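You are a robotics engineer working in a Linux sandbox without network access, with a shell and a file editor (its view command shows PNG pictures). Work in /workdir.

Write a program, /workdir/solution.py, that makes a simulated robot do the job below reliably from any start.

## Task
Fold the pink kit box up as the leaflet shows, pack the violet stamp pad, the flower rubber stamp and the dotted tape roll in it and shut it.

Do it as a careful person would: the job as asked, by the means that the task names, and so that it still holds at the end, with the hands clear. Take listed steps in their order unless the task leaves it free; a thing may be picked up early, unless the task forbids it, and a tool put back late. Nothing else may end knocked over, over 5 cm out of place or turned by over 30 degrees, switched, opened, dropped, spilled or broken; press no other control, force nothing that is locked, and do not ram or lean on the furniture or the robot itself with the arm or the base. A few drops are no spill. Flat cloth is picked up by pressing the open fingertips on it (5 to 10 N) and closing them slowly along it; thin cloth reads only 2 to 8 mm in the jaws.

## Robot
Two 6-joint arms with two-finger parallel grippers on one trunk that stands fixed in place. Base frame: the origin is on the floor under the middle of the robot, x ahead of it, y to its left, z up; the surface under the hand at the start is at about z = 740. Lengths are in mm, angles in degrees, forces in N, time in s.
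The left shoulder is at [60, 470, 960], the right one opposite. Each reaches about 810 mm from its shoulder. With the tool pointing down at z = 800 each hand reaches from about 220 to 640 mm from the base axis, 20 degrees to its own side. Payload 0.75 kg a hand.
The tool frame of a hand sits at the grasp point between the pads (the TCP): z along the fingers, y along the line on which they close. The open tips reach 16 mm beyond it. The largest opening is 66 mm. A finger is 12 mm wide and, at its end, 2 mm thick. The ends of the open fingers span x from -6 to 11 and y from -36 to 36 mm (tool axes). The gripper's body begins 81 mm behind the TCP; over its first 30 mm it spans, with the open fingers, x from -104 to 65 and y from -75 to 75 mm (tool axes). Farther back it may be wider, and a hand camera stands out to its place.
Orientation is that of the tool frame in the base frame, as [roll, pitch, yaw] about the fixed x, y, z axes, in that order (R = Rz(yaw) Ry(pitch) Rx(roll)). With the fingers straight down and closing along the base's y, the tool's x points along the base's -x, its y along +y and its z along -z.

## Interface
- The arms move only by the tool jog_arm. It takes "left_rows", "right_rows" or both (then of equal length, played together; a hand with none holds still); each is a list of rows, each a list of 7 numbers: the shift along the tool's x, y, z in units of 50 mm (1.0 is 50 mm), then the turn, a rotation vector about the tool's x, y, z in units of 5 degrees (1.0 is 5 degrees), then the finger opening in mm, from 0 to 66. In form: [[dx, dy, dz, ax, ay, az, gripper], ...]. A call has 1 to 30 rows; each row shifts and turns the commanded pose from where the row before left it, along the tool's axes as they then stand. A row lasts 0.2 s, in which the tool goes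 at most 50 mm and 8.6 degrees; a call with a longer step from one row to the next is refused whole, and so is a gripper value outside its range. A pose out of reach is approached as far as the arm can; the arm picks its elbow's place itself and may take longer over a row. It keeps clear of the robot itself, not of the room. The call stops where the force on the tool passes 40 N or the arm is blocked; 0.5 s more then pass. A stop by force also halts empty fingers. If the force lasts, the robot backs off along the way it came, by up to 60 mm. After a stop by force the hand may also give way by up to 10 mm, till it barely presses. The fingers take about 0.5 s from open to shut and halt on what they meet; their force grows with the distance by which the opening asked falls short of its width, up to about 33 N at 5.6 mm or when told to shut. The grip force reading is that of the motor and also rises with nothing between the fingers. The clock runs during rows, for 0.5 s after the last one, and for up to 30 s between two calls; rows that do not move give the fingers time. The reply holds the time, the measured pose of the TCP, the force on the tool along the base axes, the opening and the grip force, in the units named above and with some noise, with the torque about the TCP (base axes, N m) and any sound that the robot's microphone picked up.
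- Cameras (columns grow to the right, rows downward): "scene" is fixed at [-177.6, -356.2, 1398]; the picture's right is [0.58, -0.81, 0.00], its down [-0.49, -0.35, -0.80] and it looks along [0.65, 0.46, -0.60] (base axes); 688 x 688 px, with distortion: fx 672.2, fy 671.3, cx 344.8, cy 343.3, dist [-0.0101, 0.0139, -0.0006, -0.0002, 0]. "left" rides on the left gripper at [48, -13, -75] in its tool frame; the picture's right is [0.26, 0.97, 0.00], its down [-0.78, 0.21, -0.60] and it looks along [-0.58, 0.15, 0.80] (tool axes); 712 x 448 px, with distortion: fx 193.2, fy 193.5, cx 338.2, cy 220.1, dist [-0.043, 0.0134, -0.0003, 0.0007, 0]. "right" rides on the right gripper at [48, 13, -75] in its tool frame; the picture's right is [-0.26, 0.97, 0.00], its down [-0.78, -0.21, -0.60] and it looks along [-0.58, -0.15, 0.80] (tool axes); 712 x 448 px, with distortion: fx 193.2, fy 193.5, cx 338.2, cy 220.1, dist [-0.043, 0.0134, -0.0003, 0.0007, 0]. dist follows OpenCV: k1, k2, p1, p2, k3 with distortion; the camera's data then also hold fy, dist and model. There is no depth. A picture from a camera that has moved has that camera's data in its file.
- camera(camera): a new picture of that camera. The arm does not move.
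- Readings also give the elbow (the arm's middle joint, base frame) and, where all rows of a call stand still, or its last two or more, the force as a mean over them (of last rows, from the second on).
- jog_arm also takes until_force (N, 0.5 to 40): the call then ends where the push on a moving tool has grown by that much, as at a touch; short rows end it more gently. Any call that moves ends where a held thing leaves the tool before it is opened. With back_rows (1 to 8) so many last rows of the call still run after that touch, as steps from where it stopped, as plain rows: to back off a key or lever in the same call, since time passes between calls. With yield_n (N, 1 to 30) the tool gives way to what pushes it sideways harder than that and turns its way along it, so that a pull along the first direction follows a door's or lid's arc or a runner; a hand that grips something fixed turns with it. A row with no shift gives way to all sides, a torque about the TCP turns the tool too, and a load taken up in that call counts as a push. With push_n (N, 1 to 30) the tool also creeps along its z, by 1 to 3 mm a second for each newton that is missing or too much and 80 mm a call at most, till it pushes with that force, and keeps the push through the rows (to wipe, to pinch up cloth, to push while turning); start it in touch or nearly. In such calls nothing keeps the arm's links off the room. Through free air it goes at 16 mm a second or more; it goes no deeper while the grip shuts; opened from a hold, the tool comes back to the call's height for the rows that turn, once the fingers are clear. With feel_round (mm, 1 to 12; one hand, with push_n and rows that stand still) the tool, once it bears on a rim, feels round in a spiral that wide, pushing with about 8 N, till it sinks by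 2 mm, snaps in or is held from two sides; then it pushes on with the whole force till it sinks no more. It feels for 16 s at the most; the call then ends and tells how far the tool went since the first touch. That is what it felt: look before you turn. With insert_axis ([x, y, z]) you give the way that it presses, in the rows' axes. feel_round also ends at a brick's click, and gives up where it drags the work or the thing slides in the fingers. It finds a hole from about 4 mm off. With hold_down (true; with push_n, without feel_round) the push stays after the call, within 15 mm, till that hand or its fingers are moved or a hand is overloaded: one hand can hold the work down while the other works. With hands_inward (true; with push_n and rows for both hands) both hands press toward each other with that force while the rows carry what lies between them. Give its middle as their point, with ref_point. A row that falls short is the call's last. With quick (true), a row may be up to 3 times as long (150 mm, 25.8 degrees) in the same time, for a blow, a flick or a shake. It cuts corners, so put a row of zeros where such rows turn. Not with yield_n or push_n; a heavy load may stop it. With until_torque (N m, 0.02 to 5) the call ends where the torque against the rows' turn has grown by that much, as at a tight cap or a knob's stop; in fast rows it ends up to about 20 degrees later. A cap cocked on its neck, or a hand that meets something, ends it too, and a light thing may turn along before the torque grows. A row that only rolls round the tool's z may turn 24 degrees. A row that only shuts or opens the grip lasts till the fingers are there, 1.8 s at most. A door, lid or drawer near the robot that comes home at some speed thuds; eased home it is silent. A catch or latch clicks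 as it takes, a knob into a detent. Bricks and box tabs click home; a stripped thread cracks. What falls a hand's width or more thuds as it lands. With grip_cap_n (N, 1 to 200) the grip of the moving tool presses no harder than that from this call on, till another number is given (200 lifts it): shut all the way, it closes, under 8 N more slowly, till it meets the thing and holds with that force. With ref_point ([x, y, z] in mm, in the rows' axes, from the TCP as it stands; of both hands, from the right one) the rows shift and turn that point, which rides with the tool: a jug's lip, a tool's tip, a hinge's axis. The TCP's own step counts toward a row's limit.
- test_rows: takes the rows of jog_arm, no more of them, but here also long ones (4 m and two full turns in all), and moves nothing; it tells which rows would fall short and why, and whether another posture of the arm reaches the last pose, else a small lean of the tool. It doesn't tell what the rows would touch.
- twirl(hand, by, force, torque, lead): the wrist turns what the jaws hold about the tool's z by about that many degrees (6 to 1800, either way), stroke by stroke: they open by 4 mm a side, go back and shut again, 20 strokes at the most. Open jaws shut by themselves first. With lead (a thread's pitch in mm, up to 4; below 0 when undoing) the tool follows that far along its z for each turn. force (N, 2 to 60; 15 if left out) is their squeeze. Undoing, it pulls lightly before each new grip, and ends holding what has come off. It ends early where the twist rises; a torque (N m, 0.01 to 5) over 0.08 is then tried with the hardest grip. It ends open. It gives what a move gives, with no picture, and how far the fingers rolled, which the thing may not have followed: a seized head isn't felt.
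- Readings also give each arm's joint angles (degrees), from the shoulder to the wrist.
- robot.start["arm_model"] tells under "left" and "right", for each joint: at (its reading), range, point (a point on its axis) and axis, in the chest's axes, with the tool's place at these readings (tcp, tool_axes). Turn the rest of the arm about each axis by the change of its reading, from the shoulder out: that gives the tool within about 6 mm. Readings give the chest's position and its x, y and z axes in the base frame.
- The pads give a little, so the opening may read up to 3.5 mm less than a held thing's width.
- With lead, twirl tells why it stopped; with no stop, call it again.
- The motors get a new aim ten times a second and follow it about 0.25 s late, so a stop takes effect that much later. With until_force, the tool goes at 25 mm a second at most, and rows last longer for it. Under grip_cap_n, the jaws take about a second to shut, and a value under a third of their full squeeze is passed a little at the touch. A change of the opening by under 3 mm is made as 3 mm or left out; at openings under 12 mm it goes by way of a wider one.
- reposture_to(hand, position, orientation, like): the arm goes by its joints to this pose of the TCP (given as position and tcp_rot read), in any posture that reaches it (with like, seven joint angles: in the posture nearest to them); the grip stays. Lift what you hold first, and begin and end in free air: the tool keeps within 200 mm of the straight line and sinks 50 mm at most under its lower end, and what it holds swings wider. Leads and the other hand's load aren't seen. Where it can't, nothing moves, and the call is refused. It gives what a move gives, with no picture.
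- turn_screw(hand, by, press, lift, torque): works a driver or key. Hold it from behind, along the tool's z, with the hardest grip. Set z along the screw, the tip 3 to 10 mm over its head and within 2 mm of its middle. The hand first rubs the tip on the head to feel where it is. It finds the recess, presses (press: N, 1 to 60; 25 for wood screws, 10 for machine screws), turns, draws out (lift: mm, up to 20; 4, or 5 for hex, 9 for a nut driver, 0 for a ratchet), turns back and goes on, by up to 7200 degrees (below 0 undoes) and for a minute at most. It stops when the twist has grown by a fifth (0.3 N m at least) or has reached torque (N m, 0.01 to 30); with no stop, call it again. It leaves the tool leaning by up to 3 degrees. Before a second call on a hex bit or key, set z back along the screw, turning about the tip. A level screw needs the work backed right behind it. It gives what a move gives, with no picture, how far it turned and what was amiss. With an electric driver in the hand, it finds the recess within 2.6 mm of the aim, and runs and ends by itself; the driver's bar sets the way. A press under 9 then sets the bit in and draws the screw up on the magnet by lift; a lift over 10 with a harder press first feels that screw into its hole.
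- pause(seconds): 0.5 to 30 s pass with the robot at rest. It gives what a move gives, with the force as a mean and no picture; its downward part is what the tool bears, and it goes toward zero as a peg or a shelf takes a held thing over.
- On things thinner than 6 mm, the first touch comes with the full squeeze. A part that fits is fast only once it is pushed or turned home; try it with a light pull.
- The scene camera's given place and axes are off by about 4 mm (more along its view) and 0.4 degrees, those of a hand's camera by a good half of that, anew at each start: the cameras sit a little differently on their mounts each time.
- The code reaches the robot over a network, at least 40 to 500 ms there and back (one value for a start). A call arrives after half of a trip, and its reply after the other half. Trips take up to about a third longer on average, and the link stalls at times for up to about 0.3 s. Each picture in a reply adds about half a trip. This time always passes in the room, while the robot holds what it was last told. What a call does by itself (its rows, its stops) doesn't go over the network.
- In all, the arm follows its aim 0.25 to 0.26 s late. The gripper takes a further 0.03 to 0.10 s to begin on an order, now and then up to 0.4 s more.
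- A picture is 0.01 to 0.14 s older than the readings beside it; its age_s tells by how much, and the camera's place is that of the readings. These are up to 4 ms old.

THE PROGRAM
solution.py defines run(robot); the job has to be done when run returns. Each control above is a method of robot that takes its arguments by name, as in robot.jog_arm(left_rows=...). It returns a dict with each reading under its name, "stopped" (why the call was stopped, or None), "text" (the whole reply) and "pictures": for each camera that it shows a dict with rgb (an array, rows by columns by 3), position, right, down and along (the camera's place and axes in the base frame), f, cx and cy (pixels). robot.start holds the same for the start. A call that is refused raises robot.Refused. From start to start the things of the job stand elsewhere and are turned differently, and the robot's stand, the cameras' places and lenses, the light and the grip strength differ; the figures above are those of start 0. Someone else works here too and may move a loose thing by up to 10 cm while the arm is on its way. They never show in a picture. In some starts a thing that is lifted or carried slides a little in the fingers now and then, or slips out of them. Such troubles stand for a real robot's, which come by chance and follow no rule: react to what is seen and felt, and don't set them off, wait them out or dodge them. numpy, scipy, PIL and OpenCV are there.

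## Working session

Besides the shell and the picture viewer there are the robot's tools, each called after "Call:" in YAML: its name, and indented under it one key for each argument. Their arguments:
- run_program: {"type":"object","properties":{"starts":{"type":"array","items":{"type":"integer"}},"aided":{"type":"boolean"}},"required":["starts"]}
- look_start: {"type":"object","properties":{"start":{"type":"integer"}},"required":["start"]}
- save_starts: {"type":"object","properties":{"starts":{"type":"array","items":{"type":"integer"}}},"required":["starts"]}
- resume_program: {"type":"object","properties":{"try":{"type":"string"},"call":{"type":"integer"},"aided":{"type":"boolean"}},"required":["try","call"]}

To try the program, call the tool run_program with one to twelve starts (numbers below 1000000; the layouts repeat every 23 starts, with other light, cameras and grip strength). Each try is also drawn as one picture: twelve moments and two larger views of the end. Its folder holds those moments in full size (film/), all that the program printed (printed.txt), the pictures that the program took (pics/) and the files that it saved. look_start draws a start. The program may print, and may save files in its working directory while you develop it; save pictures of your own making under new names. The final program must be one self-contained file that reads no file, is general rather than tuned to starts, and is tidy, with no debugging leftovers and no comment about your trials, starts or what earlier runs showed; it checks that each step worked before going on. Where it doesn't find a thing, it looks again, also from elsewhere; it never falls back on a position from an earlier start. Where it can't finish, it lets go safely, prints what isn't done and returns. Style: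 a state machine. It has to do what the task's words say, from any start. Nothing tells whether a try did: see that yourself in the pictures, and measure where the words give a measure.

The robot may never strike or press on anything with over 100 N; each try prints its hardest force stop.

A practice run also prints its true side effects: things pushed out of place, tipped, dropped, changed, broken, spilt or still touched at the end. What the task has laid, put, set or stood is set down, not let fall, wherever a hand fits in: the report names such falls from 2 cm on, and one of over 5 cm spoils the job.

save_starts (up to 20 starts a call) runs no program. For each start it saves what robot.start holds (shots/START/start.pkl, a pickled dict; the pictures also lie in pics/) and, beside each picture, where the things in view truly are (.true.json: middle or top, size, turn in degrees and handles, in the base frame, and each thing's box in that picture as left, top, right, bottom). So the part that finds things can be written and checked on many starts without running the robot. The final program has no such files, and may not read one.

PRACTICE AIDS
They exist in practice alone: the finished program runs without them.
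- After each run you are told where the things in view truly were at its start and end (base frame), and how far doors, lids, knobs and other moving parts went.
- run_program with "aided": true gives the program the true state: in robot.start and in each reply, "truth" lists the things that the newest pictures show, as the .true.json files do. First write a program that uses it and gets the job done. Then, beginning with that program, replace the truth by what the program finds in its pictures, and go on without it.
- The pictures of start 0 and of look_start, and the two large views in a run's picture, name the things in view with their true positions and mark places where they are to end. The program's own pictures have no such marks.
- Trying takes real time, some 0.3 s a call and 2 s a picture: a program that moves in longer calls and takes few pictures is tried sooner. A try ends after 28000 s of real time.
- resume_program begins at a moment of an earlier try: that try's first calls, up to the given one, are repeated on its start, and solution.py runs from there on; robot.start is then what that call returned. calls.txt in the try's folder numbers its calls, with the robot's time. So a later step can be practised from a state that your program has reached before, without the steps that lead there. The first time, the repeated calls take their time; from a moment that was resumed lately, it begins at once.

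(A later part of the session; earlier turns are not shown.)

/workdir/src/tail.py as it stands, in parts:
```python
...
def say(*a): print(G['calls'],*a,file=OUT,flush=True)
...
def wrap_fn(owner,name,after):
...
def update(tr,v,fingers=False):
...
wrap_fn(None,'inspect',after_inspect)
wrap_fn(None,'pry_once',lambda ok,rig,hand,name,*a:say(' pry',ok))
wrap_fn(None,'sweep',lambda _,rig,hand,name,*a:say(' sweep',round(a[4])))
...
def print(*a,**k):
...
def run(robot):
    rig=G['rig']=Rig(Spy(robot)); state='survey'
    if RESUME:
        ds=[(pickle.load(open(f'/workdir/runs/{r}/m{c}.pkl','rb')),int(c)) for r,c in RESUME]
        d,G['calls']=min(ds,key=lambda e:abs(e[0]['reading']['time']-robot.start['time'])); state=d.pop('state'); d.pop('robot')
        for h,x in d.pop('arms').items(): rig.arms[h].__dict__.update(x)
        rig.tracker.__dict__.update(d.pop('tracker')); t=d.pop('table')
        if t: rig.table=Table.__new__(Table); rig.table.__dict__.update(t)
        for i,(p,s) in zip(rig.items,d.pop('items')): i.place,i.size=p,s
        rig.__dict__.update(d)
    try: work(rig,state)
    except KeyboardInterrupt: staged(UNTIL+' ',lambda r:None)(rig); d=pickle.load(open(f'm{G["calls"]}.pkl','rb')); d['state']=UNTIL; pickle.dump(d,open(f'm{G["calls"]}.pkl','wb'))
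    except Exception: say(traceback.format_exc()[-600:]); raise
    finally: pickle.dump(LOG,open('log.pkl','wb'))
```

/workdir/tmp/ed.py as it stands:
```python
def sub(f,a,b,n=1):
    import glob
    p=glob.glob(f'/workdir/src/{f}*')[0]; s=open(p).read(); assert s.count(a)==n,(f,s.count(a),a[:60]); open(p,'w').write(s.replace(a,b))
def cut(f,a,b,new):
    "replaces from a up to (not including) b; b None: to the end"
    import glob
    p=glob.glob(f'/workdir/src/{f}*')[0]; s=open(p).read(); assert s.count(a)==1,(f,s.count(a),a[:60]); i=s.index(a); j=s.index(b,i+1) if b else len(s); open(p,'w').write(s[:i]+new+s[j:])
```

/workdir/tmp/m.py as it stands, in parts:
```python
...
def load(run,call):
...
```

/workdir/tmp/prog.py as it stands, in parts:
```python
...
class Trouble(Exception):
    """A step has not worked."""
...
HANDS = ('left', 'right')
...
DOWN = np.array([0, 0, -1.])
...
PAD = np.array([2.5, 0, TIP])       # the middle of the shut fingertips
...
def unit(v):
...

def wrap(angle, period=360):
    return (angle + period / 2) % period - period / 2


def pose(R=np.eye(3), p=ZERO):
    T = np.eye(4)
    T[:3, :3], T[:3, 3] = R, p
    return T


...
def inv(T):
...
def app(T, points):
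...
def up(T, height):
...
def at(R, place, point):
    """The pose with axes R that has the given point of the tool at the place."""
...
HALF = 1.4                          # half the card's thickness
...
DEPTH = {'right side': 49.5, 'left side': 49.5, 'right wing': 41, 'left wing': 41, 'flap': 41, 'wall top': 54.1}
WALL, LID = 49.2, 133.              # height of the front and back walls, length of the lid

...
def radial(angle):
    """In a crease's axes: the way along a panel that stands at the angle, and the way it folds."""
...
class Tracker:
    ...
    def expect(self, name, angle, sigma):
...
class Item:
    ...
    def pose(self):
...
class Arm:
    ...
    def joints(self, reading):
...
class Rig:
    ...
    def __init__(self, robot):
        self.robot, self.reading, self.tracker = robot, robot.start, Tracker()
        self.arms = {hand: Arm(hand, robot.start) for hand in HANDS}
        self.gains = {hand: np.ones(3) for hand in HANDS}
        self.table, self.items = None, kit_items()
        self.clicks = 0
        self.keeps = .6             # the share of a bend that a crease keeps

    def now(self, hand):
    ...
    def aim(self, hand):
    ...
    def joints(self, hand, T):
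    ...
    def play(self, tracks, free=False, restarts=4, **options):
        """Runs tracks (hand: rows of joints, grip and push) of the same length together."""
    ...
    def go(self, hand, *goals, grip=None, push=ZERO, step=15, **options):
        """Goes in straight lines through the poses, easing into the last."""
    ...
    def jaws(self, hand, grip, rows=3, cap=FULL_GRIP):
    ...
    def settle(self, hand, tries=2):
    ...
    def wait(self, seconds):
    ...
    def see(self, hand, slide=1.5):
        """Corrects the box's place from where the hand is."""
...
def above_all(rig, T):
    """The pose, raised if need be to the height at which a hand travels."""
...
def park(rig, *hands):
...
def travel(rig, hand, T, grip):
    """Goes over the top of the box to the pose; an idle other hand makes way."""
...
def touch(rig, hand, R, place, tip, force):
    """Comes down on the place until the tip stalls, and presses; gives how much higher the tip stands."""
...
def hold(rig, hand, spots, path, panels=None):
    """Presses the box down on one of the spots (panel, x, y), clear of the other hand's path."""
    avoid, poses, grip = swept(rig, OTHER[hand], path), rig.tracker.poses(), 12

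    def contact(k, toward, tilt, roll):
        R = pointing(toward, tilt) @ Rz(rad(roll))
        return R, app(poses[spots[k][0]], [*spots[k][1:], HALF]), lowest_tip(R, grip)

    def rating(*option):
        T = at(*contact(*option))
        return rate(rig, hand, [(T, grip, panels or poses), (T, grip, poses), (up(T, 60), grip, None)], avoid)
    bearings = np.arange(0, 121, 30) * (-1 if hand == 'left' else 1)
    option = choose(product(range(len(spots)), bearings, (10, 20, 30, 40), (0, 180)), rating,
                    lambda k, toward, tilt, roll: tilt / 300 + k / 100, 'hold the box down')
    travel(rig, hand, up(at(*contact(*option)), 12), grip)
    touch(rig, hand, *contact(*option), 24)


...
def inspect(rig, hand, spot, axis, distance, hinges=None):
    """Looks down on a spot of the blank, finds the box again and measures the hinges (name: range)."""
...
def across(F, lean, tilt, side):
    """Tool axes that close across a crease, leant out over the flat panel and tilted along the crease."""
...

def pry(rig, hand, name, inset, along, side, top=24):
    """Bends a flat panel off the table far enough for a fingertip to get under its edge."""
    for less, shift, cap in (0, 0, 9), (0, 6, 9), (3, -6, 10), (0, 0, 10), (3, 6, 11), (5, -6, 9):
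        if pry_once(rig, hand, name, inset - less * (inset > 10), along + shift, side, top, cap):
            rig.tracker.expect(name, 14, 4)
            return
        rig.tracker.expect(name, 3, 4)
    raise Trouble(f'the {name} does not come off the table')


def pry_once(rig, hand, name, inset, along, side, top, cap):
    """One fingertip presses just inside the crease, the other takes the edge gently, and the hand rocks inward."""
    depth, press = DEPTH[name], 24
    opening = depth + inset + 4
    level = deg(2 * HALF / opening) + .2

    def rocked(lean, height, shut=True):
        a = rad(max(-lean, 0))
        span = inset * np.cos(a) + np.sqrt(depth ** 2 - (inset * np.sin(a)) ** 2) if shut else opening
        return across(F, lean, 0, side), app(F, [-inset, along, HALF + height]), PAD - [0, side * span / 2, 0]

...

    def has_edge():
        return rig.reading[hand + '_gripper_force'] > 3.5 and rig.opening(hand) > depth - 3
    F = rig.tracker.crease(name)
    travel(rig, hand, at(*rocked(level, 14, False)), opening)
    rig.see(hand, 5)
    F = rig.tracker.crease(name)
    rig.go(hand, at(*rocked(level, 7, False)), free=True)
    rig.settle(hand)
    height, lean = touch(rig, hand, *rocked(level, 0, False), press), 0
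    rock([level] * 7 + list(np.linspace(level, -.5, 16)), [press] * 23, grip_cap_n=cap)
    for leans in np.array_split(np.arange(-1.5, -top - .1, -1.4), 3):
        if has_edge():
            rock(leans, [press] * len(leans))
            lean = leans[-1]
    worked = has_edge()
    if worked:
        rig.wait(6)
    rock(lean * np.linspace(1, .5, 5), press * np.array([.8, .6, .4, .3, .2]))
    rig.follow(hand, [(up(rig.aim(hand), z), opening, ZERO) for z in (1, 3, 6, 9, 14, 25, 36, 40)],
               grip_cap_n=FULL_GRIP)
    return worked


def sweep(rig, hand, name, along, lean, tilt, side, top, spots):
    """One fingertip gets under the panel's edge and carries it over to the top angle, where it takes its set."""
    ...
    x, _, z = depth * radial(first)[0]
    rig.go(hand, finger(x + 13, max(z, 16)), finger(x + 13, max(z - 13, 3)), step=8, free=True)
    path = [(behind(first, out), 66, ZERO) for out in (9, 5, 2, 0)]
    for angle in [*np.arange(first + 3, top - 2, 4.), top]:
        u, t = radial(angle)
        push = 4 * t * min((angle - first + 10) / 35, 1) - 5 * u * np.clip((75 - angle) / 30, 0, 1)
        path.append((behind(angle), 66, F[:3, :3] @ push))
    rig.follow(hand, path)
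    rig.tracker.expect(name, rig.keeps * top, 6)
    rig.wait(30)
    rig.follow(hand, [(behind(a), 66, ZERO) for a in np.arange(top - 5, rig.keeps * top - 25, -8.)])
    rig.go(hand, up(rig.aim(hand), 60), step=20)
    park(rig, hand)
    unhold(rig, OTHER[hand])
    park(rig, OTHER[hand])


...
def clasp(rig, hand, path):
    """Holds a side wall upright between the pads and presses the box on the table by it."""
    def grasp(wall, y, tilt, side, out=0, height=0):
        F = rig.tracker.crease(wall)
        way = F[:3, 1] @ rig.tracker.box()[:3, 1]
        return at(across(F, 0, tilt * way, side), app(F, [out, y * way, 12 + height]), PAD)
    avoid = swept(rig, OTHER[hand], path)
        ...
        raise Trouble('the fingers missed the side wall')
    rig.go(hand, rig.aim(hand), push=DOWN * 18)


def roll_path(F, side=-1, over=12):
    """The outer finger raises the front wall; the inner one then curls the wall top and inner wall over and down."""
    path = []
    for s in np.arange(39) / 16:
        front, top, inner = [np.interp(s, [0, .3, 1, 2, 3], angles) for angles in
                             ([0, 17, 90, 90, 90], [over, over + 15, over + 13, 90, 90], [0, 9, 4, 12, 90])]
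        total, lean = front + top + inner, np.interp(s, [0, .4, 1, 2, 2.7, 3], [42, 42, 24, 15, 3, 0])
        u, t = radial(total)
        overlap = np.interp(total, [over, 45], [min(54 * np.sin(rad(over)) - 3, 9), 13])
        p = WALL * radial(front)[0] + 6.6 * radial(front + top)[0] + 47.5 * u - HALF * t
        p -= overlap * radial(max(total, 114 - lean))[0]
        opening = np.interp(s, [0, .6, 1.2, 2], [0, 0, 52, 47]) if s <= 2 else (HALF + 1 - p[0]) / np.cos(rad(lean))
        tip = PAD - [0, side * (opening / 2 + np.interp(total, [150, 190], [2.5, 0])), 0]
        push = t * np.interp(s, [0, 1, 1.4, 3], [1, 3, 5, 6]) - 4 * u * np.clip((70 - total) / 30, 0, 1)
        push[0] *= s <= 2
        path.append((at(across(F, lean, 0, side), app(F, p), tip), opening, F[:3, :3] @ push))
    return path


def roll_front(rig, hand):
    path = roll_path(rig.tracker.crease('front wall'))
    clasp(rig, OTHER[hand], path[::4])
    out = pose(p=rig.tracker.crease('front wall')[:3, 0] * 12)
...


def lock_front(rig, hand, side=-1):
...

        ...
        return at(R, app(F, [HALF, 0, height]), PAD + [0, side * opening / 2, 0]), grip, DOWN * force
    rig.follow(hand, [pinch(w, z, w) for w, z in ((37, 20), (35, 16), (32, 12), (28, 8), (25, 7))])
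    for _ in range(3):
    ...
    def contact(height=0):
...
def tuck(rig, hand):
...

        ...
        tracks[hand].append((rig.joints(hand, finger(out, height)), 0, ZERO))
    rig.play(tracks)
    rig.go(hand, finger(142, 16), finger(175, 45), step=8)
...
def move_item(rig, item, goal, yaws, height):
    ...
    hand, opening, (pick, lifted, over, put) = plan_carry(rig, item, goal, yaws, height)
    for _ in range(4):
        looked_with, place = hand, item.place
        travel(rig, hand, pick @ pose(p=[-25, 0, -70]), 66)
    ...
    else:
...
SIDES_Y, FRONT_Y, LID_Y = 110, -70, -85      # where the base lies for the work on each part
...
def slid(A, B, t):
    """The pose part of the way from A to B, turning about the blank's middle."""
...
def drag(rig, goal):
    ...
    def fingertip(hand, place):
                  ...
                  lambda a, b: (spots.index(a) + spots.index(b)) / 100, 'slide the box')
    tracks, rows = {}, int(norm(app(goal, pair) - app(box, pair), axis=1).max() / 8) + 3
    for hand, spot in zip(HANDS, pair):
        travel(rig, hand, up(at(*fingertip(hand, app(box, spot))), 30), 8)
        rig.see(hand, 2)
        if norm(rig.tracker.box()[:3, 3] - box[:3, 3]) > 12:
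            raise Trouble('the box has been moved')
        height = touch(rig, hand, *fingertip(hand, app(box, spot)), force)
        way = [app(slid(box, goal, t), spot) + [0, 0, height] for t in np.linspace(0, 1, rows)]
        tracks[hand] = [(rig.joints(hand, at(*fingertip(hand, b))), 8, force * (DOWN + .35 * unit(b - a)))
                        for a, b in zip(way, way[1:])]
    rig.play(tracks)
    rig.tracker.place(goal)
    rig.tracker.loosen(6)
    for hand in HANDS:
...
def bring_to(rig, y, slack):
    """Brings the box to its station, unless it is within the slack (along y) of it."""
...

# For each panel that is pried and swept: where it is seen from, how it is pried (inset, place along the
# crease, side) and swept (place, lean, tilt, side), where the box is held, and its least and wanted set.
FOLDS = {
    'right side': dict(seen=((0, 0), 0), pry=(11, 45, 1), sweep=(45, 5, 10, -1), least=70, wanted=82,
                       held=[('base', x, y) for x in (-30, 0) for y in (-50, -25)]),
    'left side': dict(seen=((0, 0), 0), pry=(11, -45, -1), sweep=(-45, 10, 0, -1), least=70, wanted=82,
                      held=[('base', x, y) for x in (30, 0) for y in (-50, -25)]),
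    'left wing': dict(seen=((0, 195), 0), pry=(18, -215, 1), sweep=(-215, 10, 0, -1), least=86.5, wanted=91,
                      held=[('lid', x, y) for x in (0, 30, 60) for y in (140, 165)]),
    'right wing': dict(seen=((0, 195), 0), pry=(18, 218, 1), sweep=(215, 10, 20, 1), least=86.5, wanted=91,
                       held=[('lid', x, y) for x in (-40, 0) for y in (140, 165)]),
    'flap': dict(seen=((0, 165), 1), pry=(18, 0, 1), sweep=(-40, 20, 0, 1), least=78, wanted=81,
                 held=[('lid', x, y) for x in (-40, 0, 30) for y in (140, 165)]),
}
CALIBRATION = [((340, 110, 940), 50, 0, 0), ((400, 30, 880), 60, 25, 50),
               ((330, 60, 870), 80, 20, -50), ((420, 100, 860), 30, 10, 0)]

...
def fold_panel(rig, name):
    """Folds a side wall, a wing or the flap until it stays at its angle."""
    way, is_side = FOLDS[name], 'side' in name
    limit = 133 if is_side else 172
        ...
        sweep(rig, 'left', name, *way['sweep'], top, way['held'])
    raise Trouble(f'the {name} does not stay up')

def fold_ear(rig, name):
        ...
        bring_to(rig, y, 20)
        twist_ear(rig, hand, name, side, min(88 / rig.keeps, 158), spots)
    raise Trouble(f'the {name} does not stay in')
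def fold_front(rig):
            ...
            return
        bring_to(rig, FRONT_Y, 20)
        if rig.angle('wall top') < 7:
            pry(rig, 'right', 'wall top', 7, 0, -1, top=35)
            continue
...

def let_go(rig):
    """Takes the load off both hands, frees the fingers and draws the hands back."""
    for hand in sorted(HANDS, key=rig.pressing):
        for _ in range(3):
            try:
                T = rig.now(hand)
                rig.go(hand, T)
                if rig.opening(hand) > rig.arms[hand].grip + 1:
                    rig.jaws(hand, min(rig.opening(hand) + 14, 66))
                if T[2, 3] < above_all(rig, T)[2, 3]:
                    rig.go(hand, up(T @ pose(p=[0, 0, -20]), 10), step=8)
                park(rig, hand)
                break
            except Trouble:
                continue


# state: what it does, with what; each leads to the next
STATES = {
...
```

```bash
cd /workdir; for r in 048_start7 049_start1; do ls -la --time-style=full-iso runs/$r/dev.txt runs/$r/m*.pkl | awk '{print $7}' | cut -c1-8| tr '\n' ' '; echo; cut -c1-110 runs/$r/dev.txt; done
```

```text
20:40:33 20:34:19 20:40:33 
507 == fold the front 0
509  insp [392, -56, -3]  wt -2/-0.1
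527  pry True
530  insp [396, -45, -4]  wt 9/10.0
558  insp [385, -67, -2] (387.0, -68.0, -2.0)
570  P 4 fw=0 iw=3 lfe=87 ls=90 rfe=88 wt=10 r:F[3, 0, 4]m[0, 1, 2]g0
573  P 8 fw=0 iw=3 lfe=87 ls=90 rfe=88 wt=10 r:F[3, 1, 3]m[0, 0, -1]g0
576  P 4 fw=8 iw=10 lfe=87 ls=90 rfe=88 wt=21 r:F[-3, -5, -6]m[-3, 0, 0]g0
579  P 8 fw=26 iw=14 lfe=87 ls=90 rfe=88 rs=77 wt=28 r:F[-1, -4, -6]m[-3, 0, 0]g0
582  P 12 fw=57 iw=11 lfe=87 ls=90 rfe=88 rs=77 wt=23 r:F[-1, -4, -6]m[-2, 1, 1]g8
585  P 16 fw=83 iw=10 lfe=89 ls=90 rfe=88 rs=77 wt=22 r:F[-6, -7, 2]m[-4, 0, -1]g29
588  P 20 fw=91 iw=15 lfe=90 ls=90 rfe=95 rs=77 wt=29 r:F[-5, -7, 6]m[-4, 2, 1]g51
591  P 24 fw=91 iw=17 lfe=90 ls=90 rfe=100 rs=79 wt=46 r:F[-6, -7, 6]m[-4, 2, -1]g51
594  P 28 fw=90 iw=17 lfe=90 ls=90 rfe=105 rs=83 wt=65 r:F[-6, -6, 6]m[-4, 0, -2]g51
597  P 32 fw=90 iw=17 lfe=90 ls=90 rfe=106 rs=91 wt=84 r:F[-6, -5, 6]m[-5, -1, -2]g48
600  P 36 fw=89 iw=24 lfe=90 ls=90 rfe=101 rs=92 wt=86 r:F[-8, -10, 16]m[-4, 1, 5]g42
603  P 40 fw=88 iw=38 lfe=90 ls=90 rfe=90 rs=90 wt=94 r:F[-4, -4, 5]m[-4, 0, -2]g36
606  P 4 fw=89 iw=60 lfe=90 ls=90 rfe=90 rs=90 wt=97 r:F[0, 2, 7]m[-2, -1, 0]g27
609  P 8 fw=89 iw=62 lfe=90 ls=90 rfe=90 rs=90 wt=97 r:F[7, 9, -4]m[-2, -1, 1]g25
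612  P 4 fw=90 iw=109 lfe=90 ls=90 rfe=90 rs=88 wt=71 r:F[4, 2, 0]m[-1, -7, 0]g8
615  P 8 fw=90 iw=109 lfe=90 ls=90 rfe=90 rs=88 wt=71 r:F[9, 8, -4]m[-1, -4, -2]g8
618  P 12 fw=90 iw=109 lfe=90 ls=90 rfe=90 rs=88 wt=72 r:F[8, 10, -8]m[-2, -1, -3]g8
621  P 16 fw=90 iw=109 lfe=90 ls=90 rfe=90 rs=88 wt=72 r:F[8, 10, -8]m[-3, -1, -3]g8
624  P 4 fw=90 iw=108 lfe=90 ls=90 rfe=90 rs=88 wt=72 r:F[1, 3, 10]m[-3, -2, -1]g8
627  P 8 fw=90 iw=107 lfe=90 ls=90 rfe=90 rs=88 wt=73 r:F[-4, -2, 14]m[-3, -2, -1]g8
630  P 4 fw=90 iw=103 lfe=90 ls=90 rfe=90 rs=88 wt=76 r:F[-2, -2, -4]m[-1, -1, 1]g26
633  P 4 fw=90 iw=103 lfe=90 ls=90 rfe=90 rs=88 wt=76 r:F[0, 0, -5]m[-3, -3, -1]g26
636  P 8 fw=90 iw=102 lfe=90 ls=90 rfe=90 rs=89 wt=77 r:F[-1, 0, -5]m[-3, -3, -2]g26
641 heard: click, click
651  P 4 fw=90 iw=97 lfe=90 ls=90 rfe=90 rs=89 wt=82 r:F[6, 2, 2]m[-2, -1, -1]g0
654  P 8 fw=90 iw=97 lfe=90 ls=90 rfe=90 rs=89 wt=82 r:F[4, 3, 1]m[-2, -2, -1]g0
658  insp [379, -71, -3] (386.0, -69.0, -3.0)
658 == fold the left wing  1483
21:07:59 21:02:21 
342 == fold the front 0
344  insp [389, -67, -3]  wt -2/-0.0
362  pry True
365  insp [390, -60, -3]  wt 11/9.5
378  P 4 fw=0 iw=8 lfe=87 ls=90 rfe=87 wt=10 r:F[-5, -2, 5]m[0, 1, -1]g0
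381  P 8 fw=0 iw=8 lfe=87 ls=90 rfe=87 wt=10 r:F[3, 1, 5]m[0, 1, -1]g0
384  P 4 fw=8 iw=16 lfe=87 ls=90 rfe=87 wt=19 r:F[-1, -6, -6]m[-3, 1, 0]g0
387  P 8 fw=30 iw=17 lfe=87 ls=91 rfe=87 rs=76 wt=22 r:F[-1, -3, -8]m[-3, -1, 0]g0
390  P 12 fw=58 iw=15 lfe=88 ls=90 rfe=87 rs=76 wt=19 r:F[0, -4, -6]m[-2, -1, 0]g7
393  P 16 fw=84 iw=14 lfe=89 ls=90 rfe=88 rs=76 wt=18 r:F[-7, -8, 2]m[-3, -1, 0]g29
396  P 20 fw=91 iw=20 lfe=90 ls=90 rfe=94 rs=77 wt=24 r:F[-6, -8, 6]m[-2, 1, 2]g51
399  P 24 fw=90 iw=42 lfe=90 ls=90 rfe=95 rs=78 wt=24 r:F[-5, -7, 7]m[-2, 1, 1]g51
402  P 28 fw=90 iw=65 lfe=90 ls=90 rfe=94 rs=79 wt=24 r:F[-5, -6, 5]m[-3, -1, -1]g48
405  P 32 fw=91 iw=86 lfe=100 ls=90 rfe=93 rs=81 wt=20 r:F[-8, -9, 11]m[-2, -3, 1]g48
408  P 36 fw=91 iw=97 lfe=95 ls=90 rfe=92 rs=82 wt=23 r:F[-6, -7, 10]m[-1, -1, 2]g41
409 STOP stopped in row 3 (right hand): the held thing left the tool; the comma
410 STOP stopped in row 1 (right hand): the held thing left the tool; the comma
413  P 40 fw=90 iw=111 lfe=90 ls=90 rfe=90 rs=84 wt=24 r:F[1, 2, 6]m[-1, -2, 0]g35
416  P 4 fw=90 iw=119 lfe=90 ls=90 rfe=90 rs=86 wt=32 r:F[-4, -4, 12]m[1, -1, 5]g30
419  P 8 fw=90 iw=125 lfe=90 ls=90 rfe=90 rs=87 wt=30 r:F[0, 2, -2]m[1, -1, 4]g26
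422  P 4 fw=91 iw=122 lfe=90 ls=90 rfe=90 rs=88 wt=57 r:F[4, 1, 0]m[2, -7, 2]g8
425  P 8 fw=91 iw=121 lfe=90 ls=90 rfe=90 rs=88 wt=58 r:F[9, 8, -4]m[2, -4, 0]g8
428  P 12 fw=91 iw=121 lfe=90 ls=90 rfe=90 rs=88 wt=58 r:F[9, 9, -7]m[2, -1, -2]g8
431  P 16 fw=90 iw=121 lfe=90 ls=90 rfe=90 rs=88 wt=59 r:F[9, 11, -9]m[2, -1, -2]g8
434  P 4 fw=90 iw=120 lfe=90 ls=90 rfe=90 rs=88 wt=59 r:F[4, 4, 10]m[2, -1, 0]g8
437  P 8 fw=90 iw=120 lfe=90 ls=90 rfe=90 rs=88 wt=59 r:F[2, 3, 14]m[2, -1, 0]g8
440  P 4 fw=90 iw=115 lfe=90 ls=90 rfe=90 rs=88 wt=50 r:F[1, 2, -7]m[2, 1, 2]g26
443  P 4 fw=59 iw=73 lfe=88 ls=90 rfe=84 rs=80 wt=33 r:F[-1, 1, -5]m[0, -1, -1]g26
446  P 8 fw=52 iw=73 lfe=88 ls=90 rfe=84 rs=77 wt=33 r:F[0, 1, -5]m[0, 0, 0]g26
455  P 4 fw=52 iw=73 lfe=88 ls=90 rfe=85 rs=77 wt=33 r:F[-9, -8, 1]m[-1, -1, 0]g0
458  P 8 fw=52 iw=73 lfe=88 ls=90 rfe=85 rs=77 wt=33 r:F[-8, -7, 2]m[0, 0, 0]g0
466  P 4 fw=52 iw=73 lfe=88 ls=90 rfe=88 rs=77 wt=33 r:F[9, 9, -4]m[0, 2, 0]g0
469  P 8 fw=52 iw=73 lfe=88 ls=90 rfe=88 rs=77 wt=33 r:F[8, 8, -4]m[0, 0, 0]g0
481  P 4 fw=46 iw=72 lfe=88 ls=81 rfe=88 rs=77 wt=33 r:F[5, 3, 1]m[-2, -1, 0]g0
484  P 8 fw=46 iw=72 lfe=88 ls=81 rfe=88 rs=77 wt=33 r:F[5, 3, 0]m[-2, -1, -1]g0
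488 fit right 0.6
488  insp [398, -94, -3] (393.0, -56.0, -3.0)
491 fit left 0.28
491 TROUBLE fold the front: the box is not as it was @ ['fold_front', 'bring_to', 'drag', 'see']
```

```bash
cd /workdir && cat > tmp/p.py <<'E'
import pickle,sys,numpy as np
run,a,b,h=sys.argv[1],int(sys.argv[2]),int(sys.argv[3]),sys.argv[4]
L=pickle.load(open(f'/workdir/runs/{run}/log.pkl','rb'))
for e in L:
    if a<=e['call']<=b and 'r' in e:
        r=e['r']
        if 'x' in e: t=e['truth']; print('\n',e['call'],'pic',t.get(sys.argv[5],{}).get('now'),t.get('pink kit box',{}).get('centre'),e['x'][24:26].round(),end=': ')
        elif r[h+'_gripper_force']>1 or r[h+'_ft_force'][2]>12: print(f"g{r[h+'_gripper_width']:.1f}/{r[h+'_gripper_force']:.0f} z{r[h+'_position'][2]:.1f}",end=' | ')
E
python3 tmp/p.py 047_start7 152 268 left 'right side'; echo; python3 tmp/p.py 047_start13 486 570 left 'left side'
```

```text
 152 pic 0.0 [391.0, 113.0, 742.0] [394. 110.]: 
 154 pic 0.0 [391.0, 113.0, 742.0] [393. 108.]: 
 157 pic 0.0 [391.0, 113.0, 742.0] [393. 110.]: g55.7/7 z760.8 | g55.2/8 z763.0 | g41.0/0 z762.9 | 
 175 pic 0.6 [389.0, 113.0, 742.0] [392. 110.]: g63.6/0 z759.6 | g56.2/7 z760.8 | g55.7/8 z763.1 | g55.0/8 z765.3 | g41.3/1 z762.3 | 
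 192 pic 8.0 [387.0, 114.0, 742.0] [390. 111.]: g60.5/0 z759.8 | g52.1/8 z760.9 | g51.6/8 z762.8 | g51.1/8 z764.6 | g46.1/5 z765.8 | g43.9/7 z763.5 | 
 211 pic 13.8 [381.0, 116.0, 742.0] [387. 112.]: g63.6/0 z759.7 | g51.6/9 z760.7 | g50.9/9 z762.6 | g44.6/10 z763.8 | g43.4/5 z762.8 | 
 228 pic 14.9 [374.0, 120.0, 742.0] [382. 114.]: g61.2/0 z759.6 | g49.2/8 z760.5 | g48.7/8 z762.7 | g43.9/9 z763.9 | g43.7/9 z762.4 | 
 245 pic 15.7 [370.0, 121.0, 742.0] [375. 117.]: g60.7/0 z759.3 | g51.6/7 z760.5 | g50.9/7 z762.7 | g49.9/8 z764.6 | g43.9/5 z765.3 | g43.7/5 z762.7 | 
 266 pic 20.6 [365.0, 121.0, 742.0] [367. 119.]: 

 486 pic 0.0 [377.0, 103.0, 742.0] [384. 109.]: 
 488 pic 0.0 [377.0, 103.0, 742.0] [384. 109.]: 
 491 pic 0.0 [377.0, 103.0, 742.0] [385. 109.]: g65.1/0 z759.6 | g58.1/8 z761.0 | g57.7/9 z763.6 | g57.0/9 z766.5 | g54.9/8 z767.8 | g54.9/7 z767.8 | g43.8/5 z764.4 | 
 509 pic 0.0 [366.0, 102.0, 742.0] [373. 109.]: 
 518 pic 0.0 [366.0, 101.0, 741.0] [373. 109.]: g65.5/1 z796.9 | 
 531 pic 0.0 [363.0, 101.0, 742.0] [373. 107.]: 
 533 pic 0.0 [363.0, 101.0, 742.0] [372. 108.]: 
 536 pic 0.0 [363.0, 101.0, 742.0] [372. 109.]: g41.6/3 z761.2 | 
 551 pic 1.3 [381.0, 98.0, 742.0] [371. 107.]: g63.3/0 z758.8 | g58.4/9 z760.8 | g57.7/9 z766.2 | g57.0/9 z771.1 | g56.3/9 z774.6 | g56.3/9 z774.7 | g43.0/4 z768.3 | 
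 569 pic 13.3 [392.0, 96.0, 742.0] [400. 108.]: 
```

```bash
cd /workdir && cat > tmp/e.py <<'E'
from ed import *
cut('4','def pry(rig','    depth, press = DEPTH','''# changes from one try at prying to the next: less inset, shift along the crease, and the grip's force
PRY_WAYS = (0, 0, 9), (0, 6, 9), (3, -6, 10), (0, 0, 10), (3, 6, 11), (5, -6, 9)


def pry(rig, hand, attempt, name, inset, along, side, top=24):
    """Bends a flat panel off the table far enough for a fingertip to get under its edge: one fingertip
    presses just inside the crease, the other takes the edge gently, and the hand rocks inward."""
    less, shift, cap = PRY_WAYS[attempt % len(PRY_WAYS)]
    inset, along = inset - less * (inset > 10), along + shift
''')
sub('4',"""    worked = has_edge()
    if worked:
        rig.wait(6)
""","""    if has_edge():
        rig.wait(6)
        rig.tracker.expect(name, 14, 4)
""")
sub('4',"    return worked\n","")
cut('4','def roll_path','def roll_front','''def roll_path(F, side=-1, over=12):
    """The inner finger raises the front wall and curls the wall top and the inner wall over and down, while
    the outer one backs the front wall. For the wall top it pushes close to the crease, or the wrong one gives."""
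    path = []
    for s in np.arange(40) / 16:
        front, top, inner = [np.interp(s, [0, .3, 1, 2, 3], angles) for angles in
                             ([0, 17, 90, 90, 90], [over, over + 15, over + 8, 90, 90], [0, 9, 4, 18, 85])]
        total, lean = front + top + inner, np.interp(s, [0, .4, 1, 2, 2.7, 3], [42, 42, 24, 15, 3, 0])
        u, t = radial(total)
        overlap = np.interp(total, [over, 45], [min(54 * np.sin(rad(over)) - 3, 9), 13])
        overlap += np.interp(s, [.6, 1, 2, 2.35], [0, 22, 22, 0])
        p = WALL * radial(front)[0] + 6.6 * radial(front + top)[0] + 47.5 * u - HALF * t
        p -= overlap * radial(max(total, 114 - lean))[0]
        opening = np.interp(s, [.6, 1.2], [0, 38]) if s < 2.35 else (HALF + 1 - p[0]) / np.cos(rad(lean))
        tip = PAD - [0, side * (opening / 2 + np.interp(total, [150, 190], [2.5, 0])), 0]
        push = t * np.interp(s, [0, 1, 1.4, 2, 2.4], [1, 3, 7, 7, 5]) - 4 * u * np.clip((70 - total) / 30, 0, 1)
        push[0] *= s <= 2
        path.append((at(across(F, lean, 0, side), app(F, p), tip), opening, F[:3, :3] @ push))
    return path


''')
sub('4',"((37, 20), (35, 16), (32, 12), (28, 8), (25, 7))","((34, 19), (33, 15), (31, 12), (28, 8), (25, 7))")
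cut('5',"    tracks, rows = {}, int(norm","    rig.play(tracks)","""    for hand, spot in zip(HANDS, pair):
        travel(rig, hand, up(at(*fingertip(hand, app(rig.tracker.box(), spot))), 30), 8)
        rig.see(hand, 2)
        touch(rig, hand, *fingertip(hand, app(rig.tracker.box(), spot)), force)
    box = rig.tracker.box()
    tracks, rows = {}, int(norm(app(goal, pair) - app(box, pair), axis=1).max() / 8) + 3
    for hand in HANDS:
        spot = app(inv(box) @ rig.aim(hand), tip)
        way = [app(slid(box, goal, t), spot) for t in np.linspace(0, 1, rows)]
        tracks[hand] = [(rig.joints(hand, at(*fingertip(hand, b))), 8, force * (DOWN + .35 * unit(b - a)))
                        for a, b in zip(way, way[1:])]
""")
cut('6','# For each panel that','CALIBRATION =','''# For each panel that is pried and swept: where it is seen from, how it is pried (inset, place along the
# crease, side) and swept (place, lean, tilt, side), where the box is held, the angles that it is taken to
# at first and at most, and its least and wanted set.
FOLDS = {
    'right side': dict(seen=((0, 0), 0), pry=(11, 45, 1), sweep=(45, 5, 10, -1), tops=(139, 146), sets=(77, 81),
                       held=[('base', x, y) for x in (-30, 0) for y in (-50, -25)]),
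    'left side': dict(seen=((0, 0), 0), pry=(11, -45, -1), sweep=(-45, 10, 0, -1), tops=(134, 141), sets=(77, 81),
                      held=[('base', x, y) for x in (30, 0) for y in (-50, -25)]),
    'left wing': dict(seen=((0, 195), 0), pry=(18, -215, 1), sweep=(-215, 10, 0, -1), tops=(148, 172),
                      sets=(86.5, 91), held=[('lid', x, y) for x in (0, 30, 60) for y in (140, 165)]),
    'right wing': dict(seen=((0, 195), 0), pry=(18, 218, 1), sweep=(215, 10, 20, 1), tops=(146, 172),
                       sets=(86.5, 91), held=[('lid', x, y) for x in (-40, 0) for y in (140, 165)]),
    'flap': dict(seen=((0, 165), 1), pry=(18, 0, 1), sweep=(-40, 20, 0, 1), tops=(130, 172), sets=(76, 81),
                 held=[('lid', x, y) for x in (-40, 0, 30) for y in (140, 165)]),
}
''')
cut('6',"    way, is_side = FOLDS[name]","    raise Trouble(f'the {name} does not stay up')","""    way, top = FOLDS[name], None
    (first, most), (least, wanted) = way['tops'], way['sets']
    for attempt in range(10):
        inspect(rig, 'left', *way['seen'], 220, {name: (0, 105)})
        angle = rig.angle(name)
        if angle >= least or top == most and angle > least - 7:
            return
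        if angle < (20 if top else 9):
            bring_to(rig, *((SIDES_Y, 30) if 'side' in name else (LID_Y, 35)))
            pry(rig, 'left', attempt, name, *way['pry'])
            top = None
        else:
            top = min(top + (wanted - angle) / KEEPS, most) if top and angle > 45 else first
            sweep(rig, 'left', name, *way['sweep'], top, way['held'])
""")
sub('6',"""    for _ in range(4):
        inspect(rig, 'right', (0, -50)""","""    for attempt in range(10):
        inspect(rig, 'right', (0, -50)""")
sub('6',"bring_to(rig, FRONT_Y, 20)","bring_to(rig, FRONT_Y, 30)")
sub('6',"pry(rig, 'right', 'wall top', 7","pry(rig, 'right', attempt, 'wall top', 7")
sub('6',"min(88 / rig.keeps, 158)","88 / KEEPS")
sub('4',"rig.keeps","KEEPS",3)
sub('3',"        self.clicks = 0\n        self.keeps = .6             # the share of a bend that a crease keeps\n","        self.clicks, self.holder = 0, None\n")
sub('1',"WALL, LID = 49.2, 133. ","KEEPS = .6                          # the share of a bend that a crease keeps\nWALL, LID = 49.2, 133. ")
cut('1','def wrap(','def pose(','')
sub('3',"    touch(rig, hand, *contact(*option), 24)\n","    rig.holder = hand\n    touch(rig, hand, *contact(*option), 24)\n")
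sub('4',"    rig.go(hand, rig.aim(hand), push=DOWN * 18)\n","    rig.holder = hand\n    rig.go(hand, rig.aim(hand), push=DOWN * 18)\n")
sub('4',"    rig.settle(hand)\n    if abs(touch(rig, hand, *contact(), 10))","    rig.settle(hand)\n    rig.holder = hand\n    if abs(touch(rig, hand, *contact(), 10))")
cut('6','def let_go','# state: what','''def let_go(rig):
    """Takes the load off both hands, frees the fingers and draws the hands back, the one that holds the box last."""
    for hand in sorted(HANDS, key=lambda hand: hand == rig.holder):
        for _ in range(3):
            try:
                T = rig.now(hand)
                if T[2, 3] < above_all(rig, T)[2, 3]:
                    rig.go(hand, T)
                    if rig.opening(hand) > rig.arms[hand].grip + 1:
                        rig.jaws(hand, min(rig.opening(hand) + 20, 66))
                    rig.go(hand, up(T @ pose(p=[0, 0, -20]), 10), step=8)
                park(rig, hand)
                break
            except Trouble:
                continue


''')
sub('tail',"wrap_fn(None,'pry_once',lambda ok,rig,hand,name,*a:say(' pry',ok))","wrap_fn(None,'pry',lambda ok,rig,*a,**k:say(' pry'))")
sub('tail',"        rig.__dict__.update(d)\n","        rig.__dict__.update(d); say('resumed')\n")
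E
cd tmp && python3 e.py && cd .. && python3 build.py until='fold the left wing' resume=047_start7:507,047_start1:342 probe=roll_front+lock_front,front,inner,top,side x='TRIES=1; CHUNK=6'
```

```text
1948 lines
```

Call:
resume_program:
  try: "047_start1"
  call: 342
  aided: true

```text
start 1: the program ran to its end; ended at 1039 s after 110 calls; force stops 0; side effects: none; picture: runs/050_start1/film.png
truly, at the start (base frame, mm): pink kit box middle [416.0, 83.0, 741.0], turned 1.0 degrees; violet stamp pad middle [397.0, -254.0, 748.0], turned 99.0 degrees; pink kit box inside top [416.0, 84.0, 743.0], turned 1.0 degrees; flower rubber stamp middle [592.0, -123.0, 749.0], turned -104.0 degrees; dotted tape roll middle [618.0, -196.0, 749.0], turned 80.0 degrees; pink kit box left side middle [300.0, 80.0, 741.0], turned to 0.0 degrees (shut 90.0, open 0.0); pink kit box left back ear middle [298.0, 175.0, 741.0], turned to 0.0 degrees (shut 90.0, open 0.0); pink kit box back wall middle [414.0, 179.0, 741.0], turned to -0.0 degrees (shut 90.0, open 0.0); pink kit box left front ear middle [303.0, -18.0, 741.0], turned to -0.0 degrees (shut 90.0, open 0.0); pink kit box left lid wing middle [306.0, 270.0, 741.0], turned to 0.0 degrees (shut 90.0, open 0.0); pink kit box front wall middle [419.0, -14.0, 741.0], turned to -0.0 degrees (shut 90.0, open 0.0); pink kit box lid middle [412.0, 270.0, 741.0], turned to -0.0 degrees (shut 90.0, open 0.0); pink kit box wall top middle [420.0, -42.0, 741.0], turned to -0.0 degrees (shut 90.0, open 0.0); pink kit box right side middle [533.0, 85.0, 741.0], turned to 0.0 degrees (shut 90.0, open 0.0); pink kit box inner wall middle [420.0, -69.0, 741.0], turned to -0.0 degrees (shut 90.0, open 0.0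); pink kit box right back ear middle [530.0, 181.0, 741.0], turned to 0.0 degrees (shut 90.0, open 0.0)
truly, at the end (base frame, mm): pink kit box middle [391.0, -57.0, 742.0], turned -3.0 degrees; violet stamp pad middle [529.0, -315.0, 748.0], turned 1.0 degrees; pink kit box inside top [391.0, -56.0, 743.0], turned -3.0 degrees; flower rubber stamp middle [592.0, -123.0, 749.0], turned -104.0 degrees; dotted tape roll middle [618.0, -196.0, 749.0], turned 80.0 degrees; red swatch pad middle [345.0, 580.0, 752.0], turned -90.0 degrees; spine bar middle [401.0, 580.0, 751.0], turned -90.0 degrees; pink kit box wall top middle [385.0, -167.0, 777.0], turned to 33.0 degrees (shut 90.0, open 0.0); pink kit box inner wall middle [386.0, -148.0, 794.0], turned to 69.9 degrees (shut 90.0, open 0.0); pink kit box lid flap middle [406.0, 216.0, 742.0], turned to 0.2 degrees (shut 90.0, open 0.0); purple swatch pad middle [469.0, 580.0, 752.0], turned -90.0 degrees; slatted paper rest middle [460.0, 580.0, 744.0], turned -90.0 degrees; pink kit box left front ear middle [320.0, -123.0, 770.0], turned to 87.6 degrees (shut 90.0, open 0.0); pink kit box front wall middle [386.0, -147.0, 758.0], turned to 40.9 degrees (shut 90.0, open 0.0); pink kit box left lid wing middle [296.0, 139.0, 742.0], turned to 0.3 degrees (shut 90.0, open 0.0); spacing quad middle [293.0, -679.0, 749.0], turned -90.0 degrees
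truly, parts that move: pink kit box left side turns from 90 (shut) to 0 (open) degrees: 0 at the start, 0 to 90.5 on the way, 81.2 at the end; pink kit box left back ear turns from 90 (shut) to 0 (open) degrees: 0 at the start, 0 to 87.5 on the way, 87.4 at the end; pink kit box back wall turns from 90 (shut) to 0 (open) degrees: -0 at the start, -0 to 0.2 on the way, -0 at the end; pink kit box left front ear turns from 90 (shut) to 0 (open) degrees: -0 at the start, -0 to 107.3 on the way, 87.6 at the end; pink kit box left lid wing turns from 90 (shut) to 0 (open) degrees: 0 at the start, 0 to 0.3 on the way, 0.3 at the end; pink kit box front wall turns from 90 (shut) to 0 (open) degrees: -0 at the start, -0.1 to 91.2 on the way, 40.9 at the end; pink kit box lid turns from 90 (shut) to 0 (open) degrees: -0 at the start, -0 to -0 on the way, 0 at the end; pink kit box wall top turns from 90 (shut) to 0 (open) degrees: -0 at the start, -0 to 59.9 on the way, 33 at the end
Not done: fold the front, fold the left wing, fold the right wing, fold the flap, raise the back wall, pack the items, shut the lid
```

```bash
cd /workdir; cut -c1-100 $(ls -d runs/0* | tail -1)/dev.txt | head -24
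```

```text
342 resumed
342 == fold the front 0
344  insp [389, -66, -4]  wt -2/-0.0
362  pry
365  insp [391, -61, -3]  wt 11/7.5
378  P 6 fw=-0 iw=10 lfe=87 ls=90 rfe=87 wt=8 r:F[-4, -3, 6]m[1, 0, -1]g0
381  P 6 fw=15 iw=22 lfe=87 ls=90 rfe=87 rs=76 wt=20 r:F[0, -5, -7]m[1, -2, -1]g0
384  P 12 fw=57 iw=20 lfe=88 ls=90 rfe=87 rs=76 wt=18 r:F[-6, -7, 4]m[2, 0, 2]g6
387  P 18 fw=91 iw=19 lfe=90 ls=90 rfe=93 rs=76 wt=19 r:F[-7, -9, 7]m[0, 3, 3]g29
390  P 24 fw=91 iw=36 lfe=107 ls=90 rfe=96 rs=78 wt=27 r:F[-6, -10, 12]m[0, 3, 5]g37
393  P 30 fw=91 iw=65 lfe=107 ls=90 rfe=96 rs=80 wt=31 r:F[-7, -7, 14]m[0, 1, 3]g37
396  P 36 fw=91 iw=95 lfe=96 ls=90 rfe=92 rs=83 wt=28 r:F[-5, -6, 10]m[3, -1, 3]g37
397 STOP stopped in row 4 (right hand): the held thing left the tool; the comma
400  P 42 fw=90 iw=110 lfe=90 ls=90 rfe=90 rs=84 wt=26 r:F[2, 1, 8]m[2, -1, 2]g34
403  P 6 fw=90 iw=118 lfe=90 ls=90 rfe=90 rs=86 wt=34 r:F[2, 2, 8]m[2, -1, 11]g28
406  P 6 fw=91 iw=122 lfe=90 ls=90 rfe=90 rs=88 wt=56 r:F[4, 2, 3]m[4, -6, 6]g9
409  P 12 fw=90 iw=121 lfe=90 ls=90 rfe=90 rs=88 wt=59 r:F[8, 8, -5]m[4, -1, 3]g8
412  P 18 fw=90 iw=121 lfe=90 ls=90 rfe=90 rs=88 wt=59 r:F[9, 10, -4]m[4, 0, 2]g8
415  P 6 fw=90 iw=120 lfe=90 ls=90 rfe=90 rs=88 wt=60 r:F[4, 4, 18]m[4, -1, 5]g8
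418  P 12 fw=90 iw=120 lfe=90 ls=90 rfe=90 rs=88 wt=60 r:F[4, 4, 17]m[4, -1, 5]g8
421  P 6 fw=89 iw=111 lfe=90 ls=90 rfe=90 rs=88 wt=49 r:F[-2, -2, -3]m[3, 3, 6]g27
424  P 6 fw=52 iw=70 lfe=88 ls=90 rfe=84 rs=77 wt=33 r:F[0, -1, -6]m[0, -1, -1]g26
436  P 6 fw=42 iw=70 lfe=88 ls=90 rfe=88 rs=77 wt=33 r:F[-9, -8, 2]m[-2, 2, -2]g0
443 TROUBLE fold the front: a fingertip found nothing to press on @ ['fold_front', 'lock_front', 'to
```

```bash
cd /workdir && cat > tmp/e.py <<'E'
from ed import *
sub('4',"overlap += np.interp(s, [.6, 1, 2, 2.35], [0, 22, 22, 0])","overlap += np.interp(s, [.5, .9, 1.1, 1.5, 2.1], [0, 28, 26, 17, 0])")
sub('4',"opening = np.interp(s, [.6, 1.2], [0, 38]) if s < 2.35 else","opening = np.interp(s, [1.2, 2], [0, 46]) if s <= 2 else")
sub('4',"push = t * np.interp(s, [0, 1, 1.4, 2, 2.4], [1, 3, 7, 7, 5]) - 4 * u * np.clip((70 - total) / 30, 0, 1)","push = t * np.interp(s, [0, 1, 1.3, 2, 2.4], [1, 3, 6, 5, 5]) + u * np.interp(s, [.1, .5, 1, 1.3, 2], [-4, 0, 0, 5, 0])")
E
cd tmp && python3 e.py && cd .. && python3 build.py until='fold the left wing' resume=047_start7:507,047_start1:342 probe=roll_front,front,inner,top,side x='TRIES=1; CHUNK=3'
```

```text
1948 lines
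```

Call:
resume_program:
  try: "047_start1"
  call: 342
  aided: true

```text
start 1: the program ran to its end; ended at 1013 s after 91 calls; force stops 1, the hardest at 40 N; side effects: none; picture: runs/051_start1/film.png
truly, at the start (base frame, mm): pink kit box middle [416.0, 83.0, 741.0], turned 1.0 degrees; violet stamp pad middle [397.0, -254.0, 748.0], turned 99.0 degrees; pink kit box inside top [416.0, 84.0, 743.0], turned 1.0 degrees; flower rubber stamp middle [592.0, -123.0, 749.0], turned -104.0 degrees; dotted tape roll middle [618.0, -196.0, 749.0], turned 80.0 degrees; pink kit box left side middle [300.0, 80.0, 741.0], turned to 0.0 degrees (shut 90.0, open 0.0); pink kit box left back ear middle [298.0, 175.0, 741.0], turned to 0.0 degrees (shut 90.0, open 0.0); pink kit box back wall middle [414.0, 179.0, 741.0], turned to -0.0 degrees (shut 90.0, open 0.0); pink kit box left front ear middle [303.0, -18.0, 741.0], turned to -0.0 degrees (shut 90.0, open 0.0); pink kit box left lid wing middle [306.0, 270.0, 741.0], turned to 0.0 degrees (shut 90.0, open 0.0); pink kit box front wall middle [419.0, -14.0, 741.0], turned to -0.0 degrees (shut 90.0, open 0.0); pink kit box lid middle [412.0, 270.0, 741.0], turned to -0.0 degrees (shut 90.0, open 0.0); pink kit box wall top middle [420.0, -42.0, 741.0], turned to -0.0 degrees (shut 90.0, open 0.0); pink kit box right side middle [533.0, 85.0, 741.0], turned to 0.0 degrees (shut 90.0, open 0.0); pink kit box inner wall middle [420.0, -69.0, 741.0], turned to -0.0 degrees (shut 90.0, open 0.0); pink kit box right back ear middle [530.0, 181.0, 741.0], turned to 0.0 degrees (shut 90.0, open 0.0)
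truly, at the end (base frame, mm): pink kit box middle [396.0, -52.0, 742.0], turned -3.0 degrees; violet stamp pad middle [529.0, -315.0, 748.0], turned 1.0 degrees; pink kit box inside top [396.0, -50.0, 743.0], turned -3.0 degrees; flower rubber stamp middle [592.0, -123.0, 749.0], turned -104.0 degrees; dotted tape roll middle [618.0, -196.0, 749.0], turned 80.0 degrees; red swatch pad middle [345.0, 580.0, 752.0], turned -90.0 degrees; spine bar middle [401.0, 580.0, 751.0], turned -90.0 degrees; pink kit box inner wall middle [392.0, -144.0, 810.0], turned to 9.7 degrees (shut 90.0, open 0.0); pink kit box lid flap middle [409.0, 222.0, 742.0], turned to 0.2 degrees (shut 90.0, open 0.0); pink kit box wall top middle [391.0, -152.0, 784.0], turned to 46.5 degrees (shut 90.0, open 0.0); purple swatch pad middle [469.0, 580.0, 752.0], turned -90.0 degrees; slatted paper rest middle [460.0, 580.0, 744.0], turned -90.0 degrees; pink kit box left front ear middle [327.0, -118.0, 770.0], turned to 87.6 degrees (shut 90.0, open 0.0); pink kit box left lid wing middle [300.0, 143.0, 742.0], turned to 0.1 degrees (shut 90.0, open 0.0); pink kit box front wall middle [392.0, -138.0, 761.0], turned to 52.3 degrees (shut 90.0, open 0.0); spacing quad middle [293.0, -679.0, 749.0], turned -90.0 degrees
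truly, parts that move: pink kit box left side turns from 90 (shut) to 0 (open) degrees: 0 at the start, 0 to 91.4 on the way, 81.2 at the end; pink kit box left back ear turns from 90 (shut) to 0 (open) degrees: 0 at the start, 0 to 87.5 on the way, 87.4 at the end; pink kit box back wall turns from 90 (shut) to 0 (open) degrees: -0 at the start, -0.1 to -0 on the way, -0 at the end; pink kit box left front ear turns from 90 (shut) to 0 (open) degrees: -0 at the start, -0 to 116.8 on the way, 87.6 at the end; pink kit box left lid wing turns from 90 (shut) to 0 (open) degrees: 0 at the start, 0 to 0.1 on the way, 0.1 at the end; pink kit box front wall turns from 90 (shut) to 0 (open) degrees: -0 at the start, -0.1 to 91.6 on the way, 52.3 at the end; pink kit box lid turns from 90 (shut) to 0 (open) degrees: -0 at the start, -0 to 0.1 on the way, 0.1 at the end; pink kit box wall top turns from 90 (shut) to 0 (open) degrees: -0 at the start, -0 to 83.9 on the way, 46.5 at the end
Not done: fold the front, fold the left wing, fold the right wing, fold the flap, raise the back wall, pack the items, shut the lid
```

```bash
cd /workdir; cut -c1-100 $(ls -d runs/0* | tail -1)/dev.txt | head -26
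```

```text
342 resumed
342 == fold the front 0
344  insp [389, -66, -4]  wt -2/-0.0
361  pry
364  insp [390, -60, -3]  wt 11/9.4
377  P 3 fw=-0 iw=8 lfe=87 ls=90 rfe=88 wt=9 r:F[-5, -2, 4]m[1, 0, 1]g0
380  P 6 fw=-0 iw=8 lfe=87 ls=90 rfe=88 wt=9 r:F[-5, -3, 4]m[2, 0, 0]g0
383  P 3 fw=5 iw=12 lfe=87 ls=90 rfe=87 wt=15 r:F[5, -2, -8]m[-3, 0, -1]g0
386  P 6 fw=15 iw=18 lfe=87 ls=90 rfe=87 rs=76 wt=22 r:F[-1, -4, -8]m[-3, -2, -1]g0
389  P 9 fw=35 iw=17 lfe=87 ls=90 rfe=87 rs=76 wt=21 r:F[0, -4, -1]m[-2, -2, -1]g0
392  P 12 fw=56 iw=15 lfe=87 ls=90 rfe=87 rs=76 wt=20 r:F[-6, -8, 3]m[-2, -2, 1]g0
395  P 15 fw=78 iw=11 lfe=89 ls=90 rfe=87 rs=76 wt=14 r:F[-6, -8, 4]m[-2, -1, -1]g0
398  P 18 fw=91 iw=11 lfe=90 ls=90 rfe=92 rs=76 wt=14 r:F[-8, -11, 3]m[-2, -3, -2]g0
401  P 21 fw=91 iw=12 lfe=108 ls=90 rfe=94 rs=76 wt=18 r:F[-7, -14, 3]m[-1, -4, -2]g1
404  P 24 fw=92 iw=15 lfe=115 ls=90 rfe=96 rs=77 wt=27 r:F[-8, -16, 8]m[0, -6, -1]g12
407  P 27 fw=92 iw=17 lfe=117 ls=90 rfe=104 rs=80 wt=52 r:F[-8, -15, 9]m[0, -8, -2]g24
410  P 30 fw=92 iw=17 lfe=115 ls=90 rfe=108 rs=85 wt=70 r:F[-12, -17, 16]m[0, -10, 1]g34
413  P 33 fw=91 iw=20 lfe=111 ls=90 rfe=108 rs=87 wt=72 r:F[-15, -19, 26]m[2, -10, 10]g45
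416  P 36 fw=91 iw=21 lfe=111 ls=90 rfe=109 rs=89 wt=76 r:F[-13, -19, 27]m[5, -4, 14]g40
419  P 39 fw=91 iw=22 lfe=111 ls=91 rfe=109 rs=90 wt=78 r:F[-12, -16, 29]m[6, 1, 20]g35
422  P 42 fw=91 iw=22 lfe=111 ls=91 rfe=109 rs=91 wt=80 r:F[-12, -18, 29]m[6, 1, 20]g34
423 STOP stopped in row 3 (right hand): the force on the tool passed its limit 
423 TROUBLE fold the front: a move was stopped @ ['fold_front', 'lock_front', 'follow', 'follow', 'p
```

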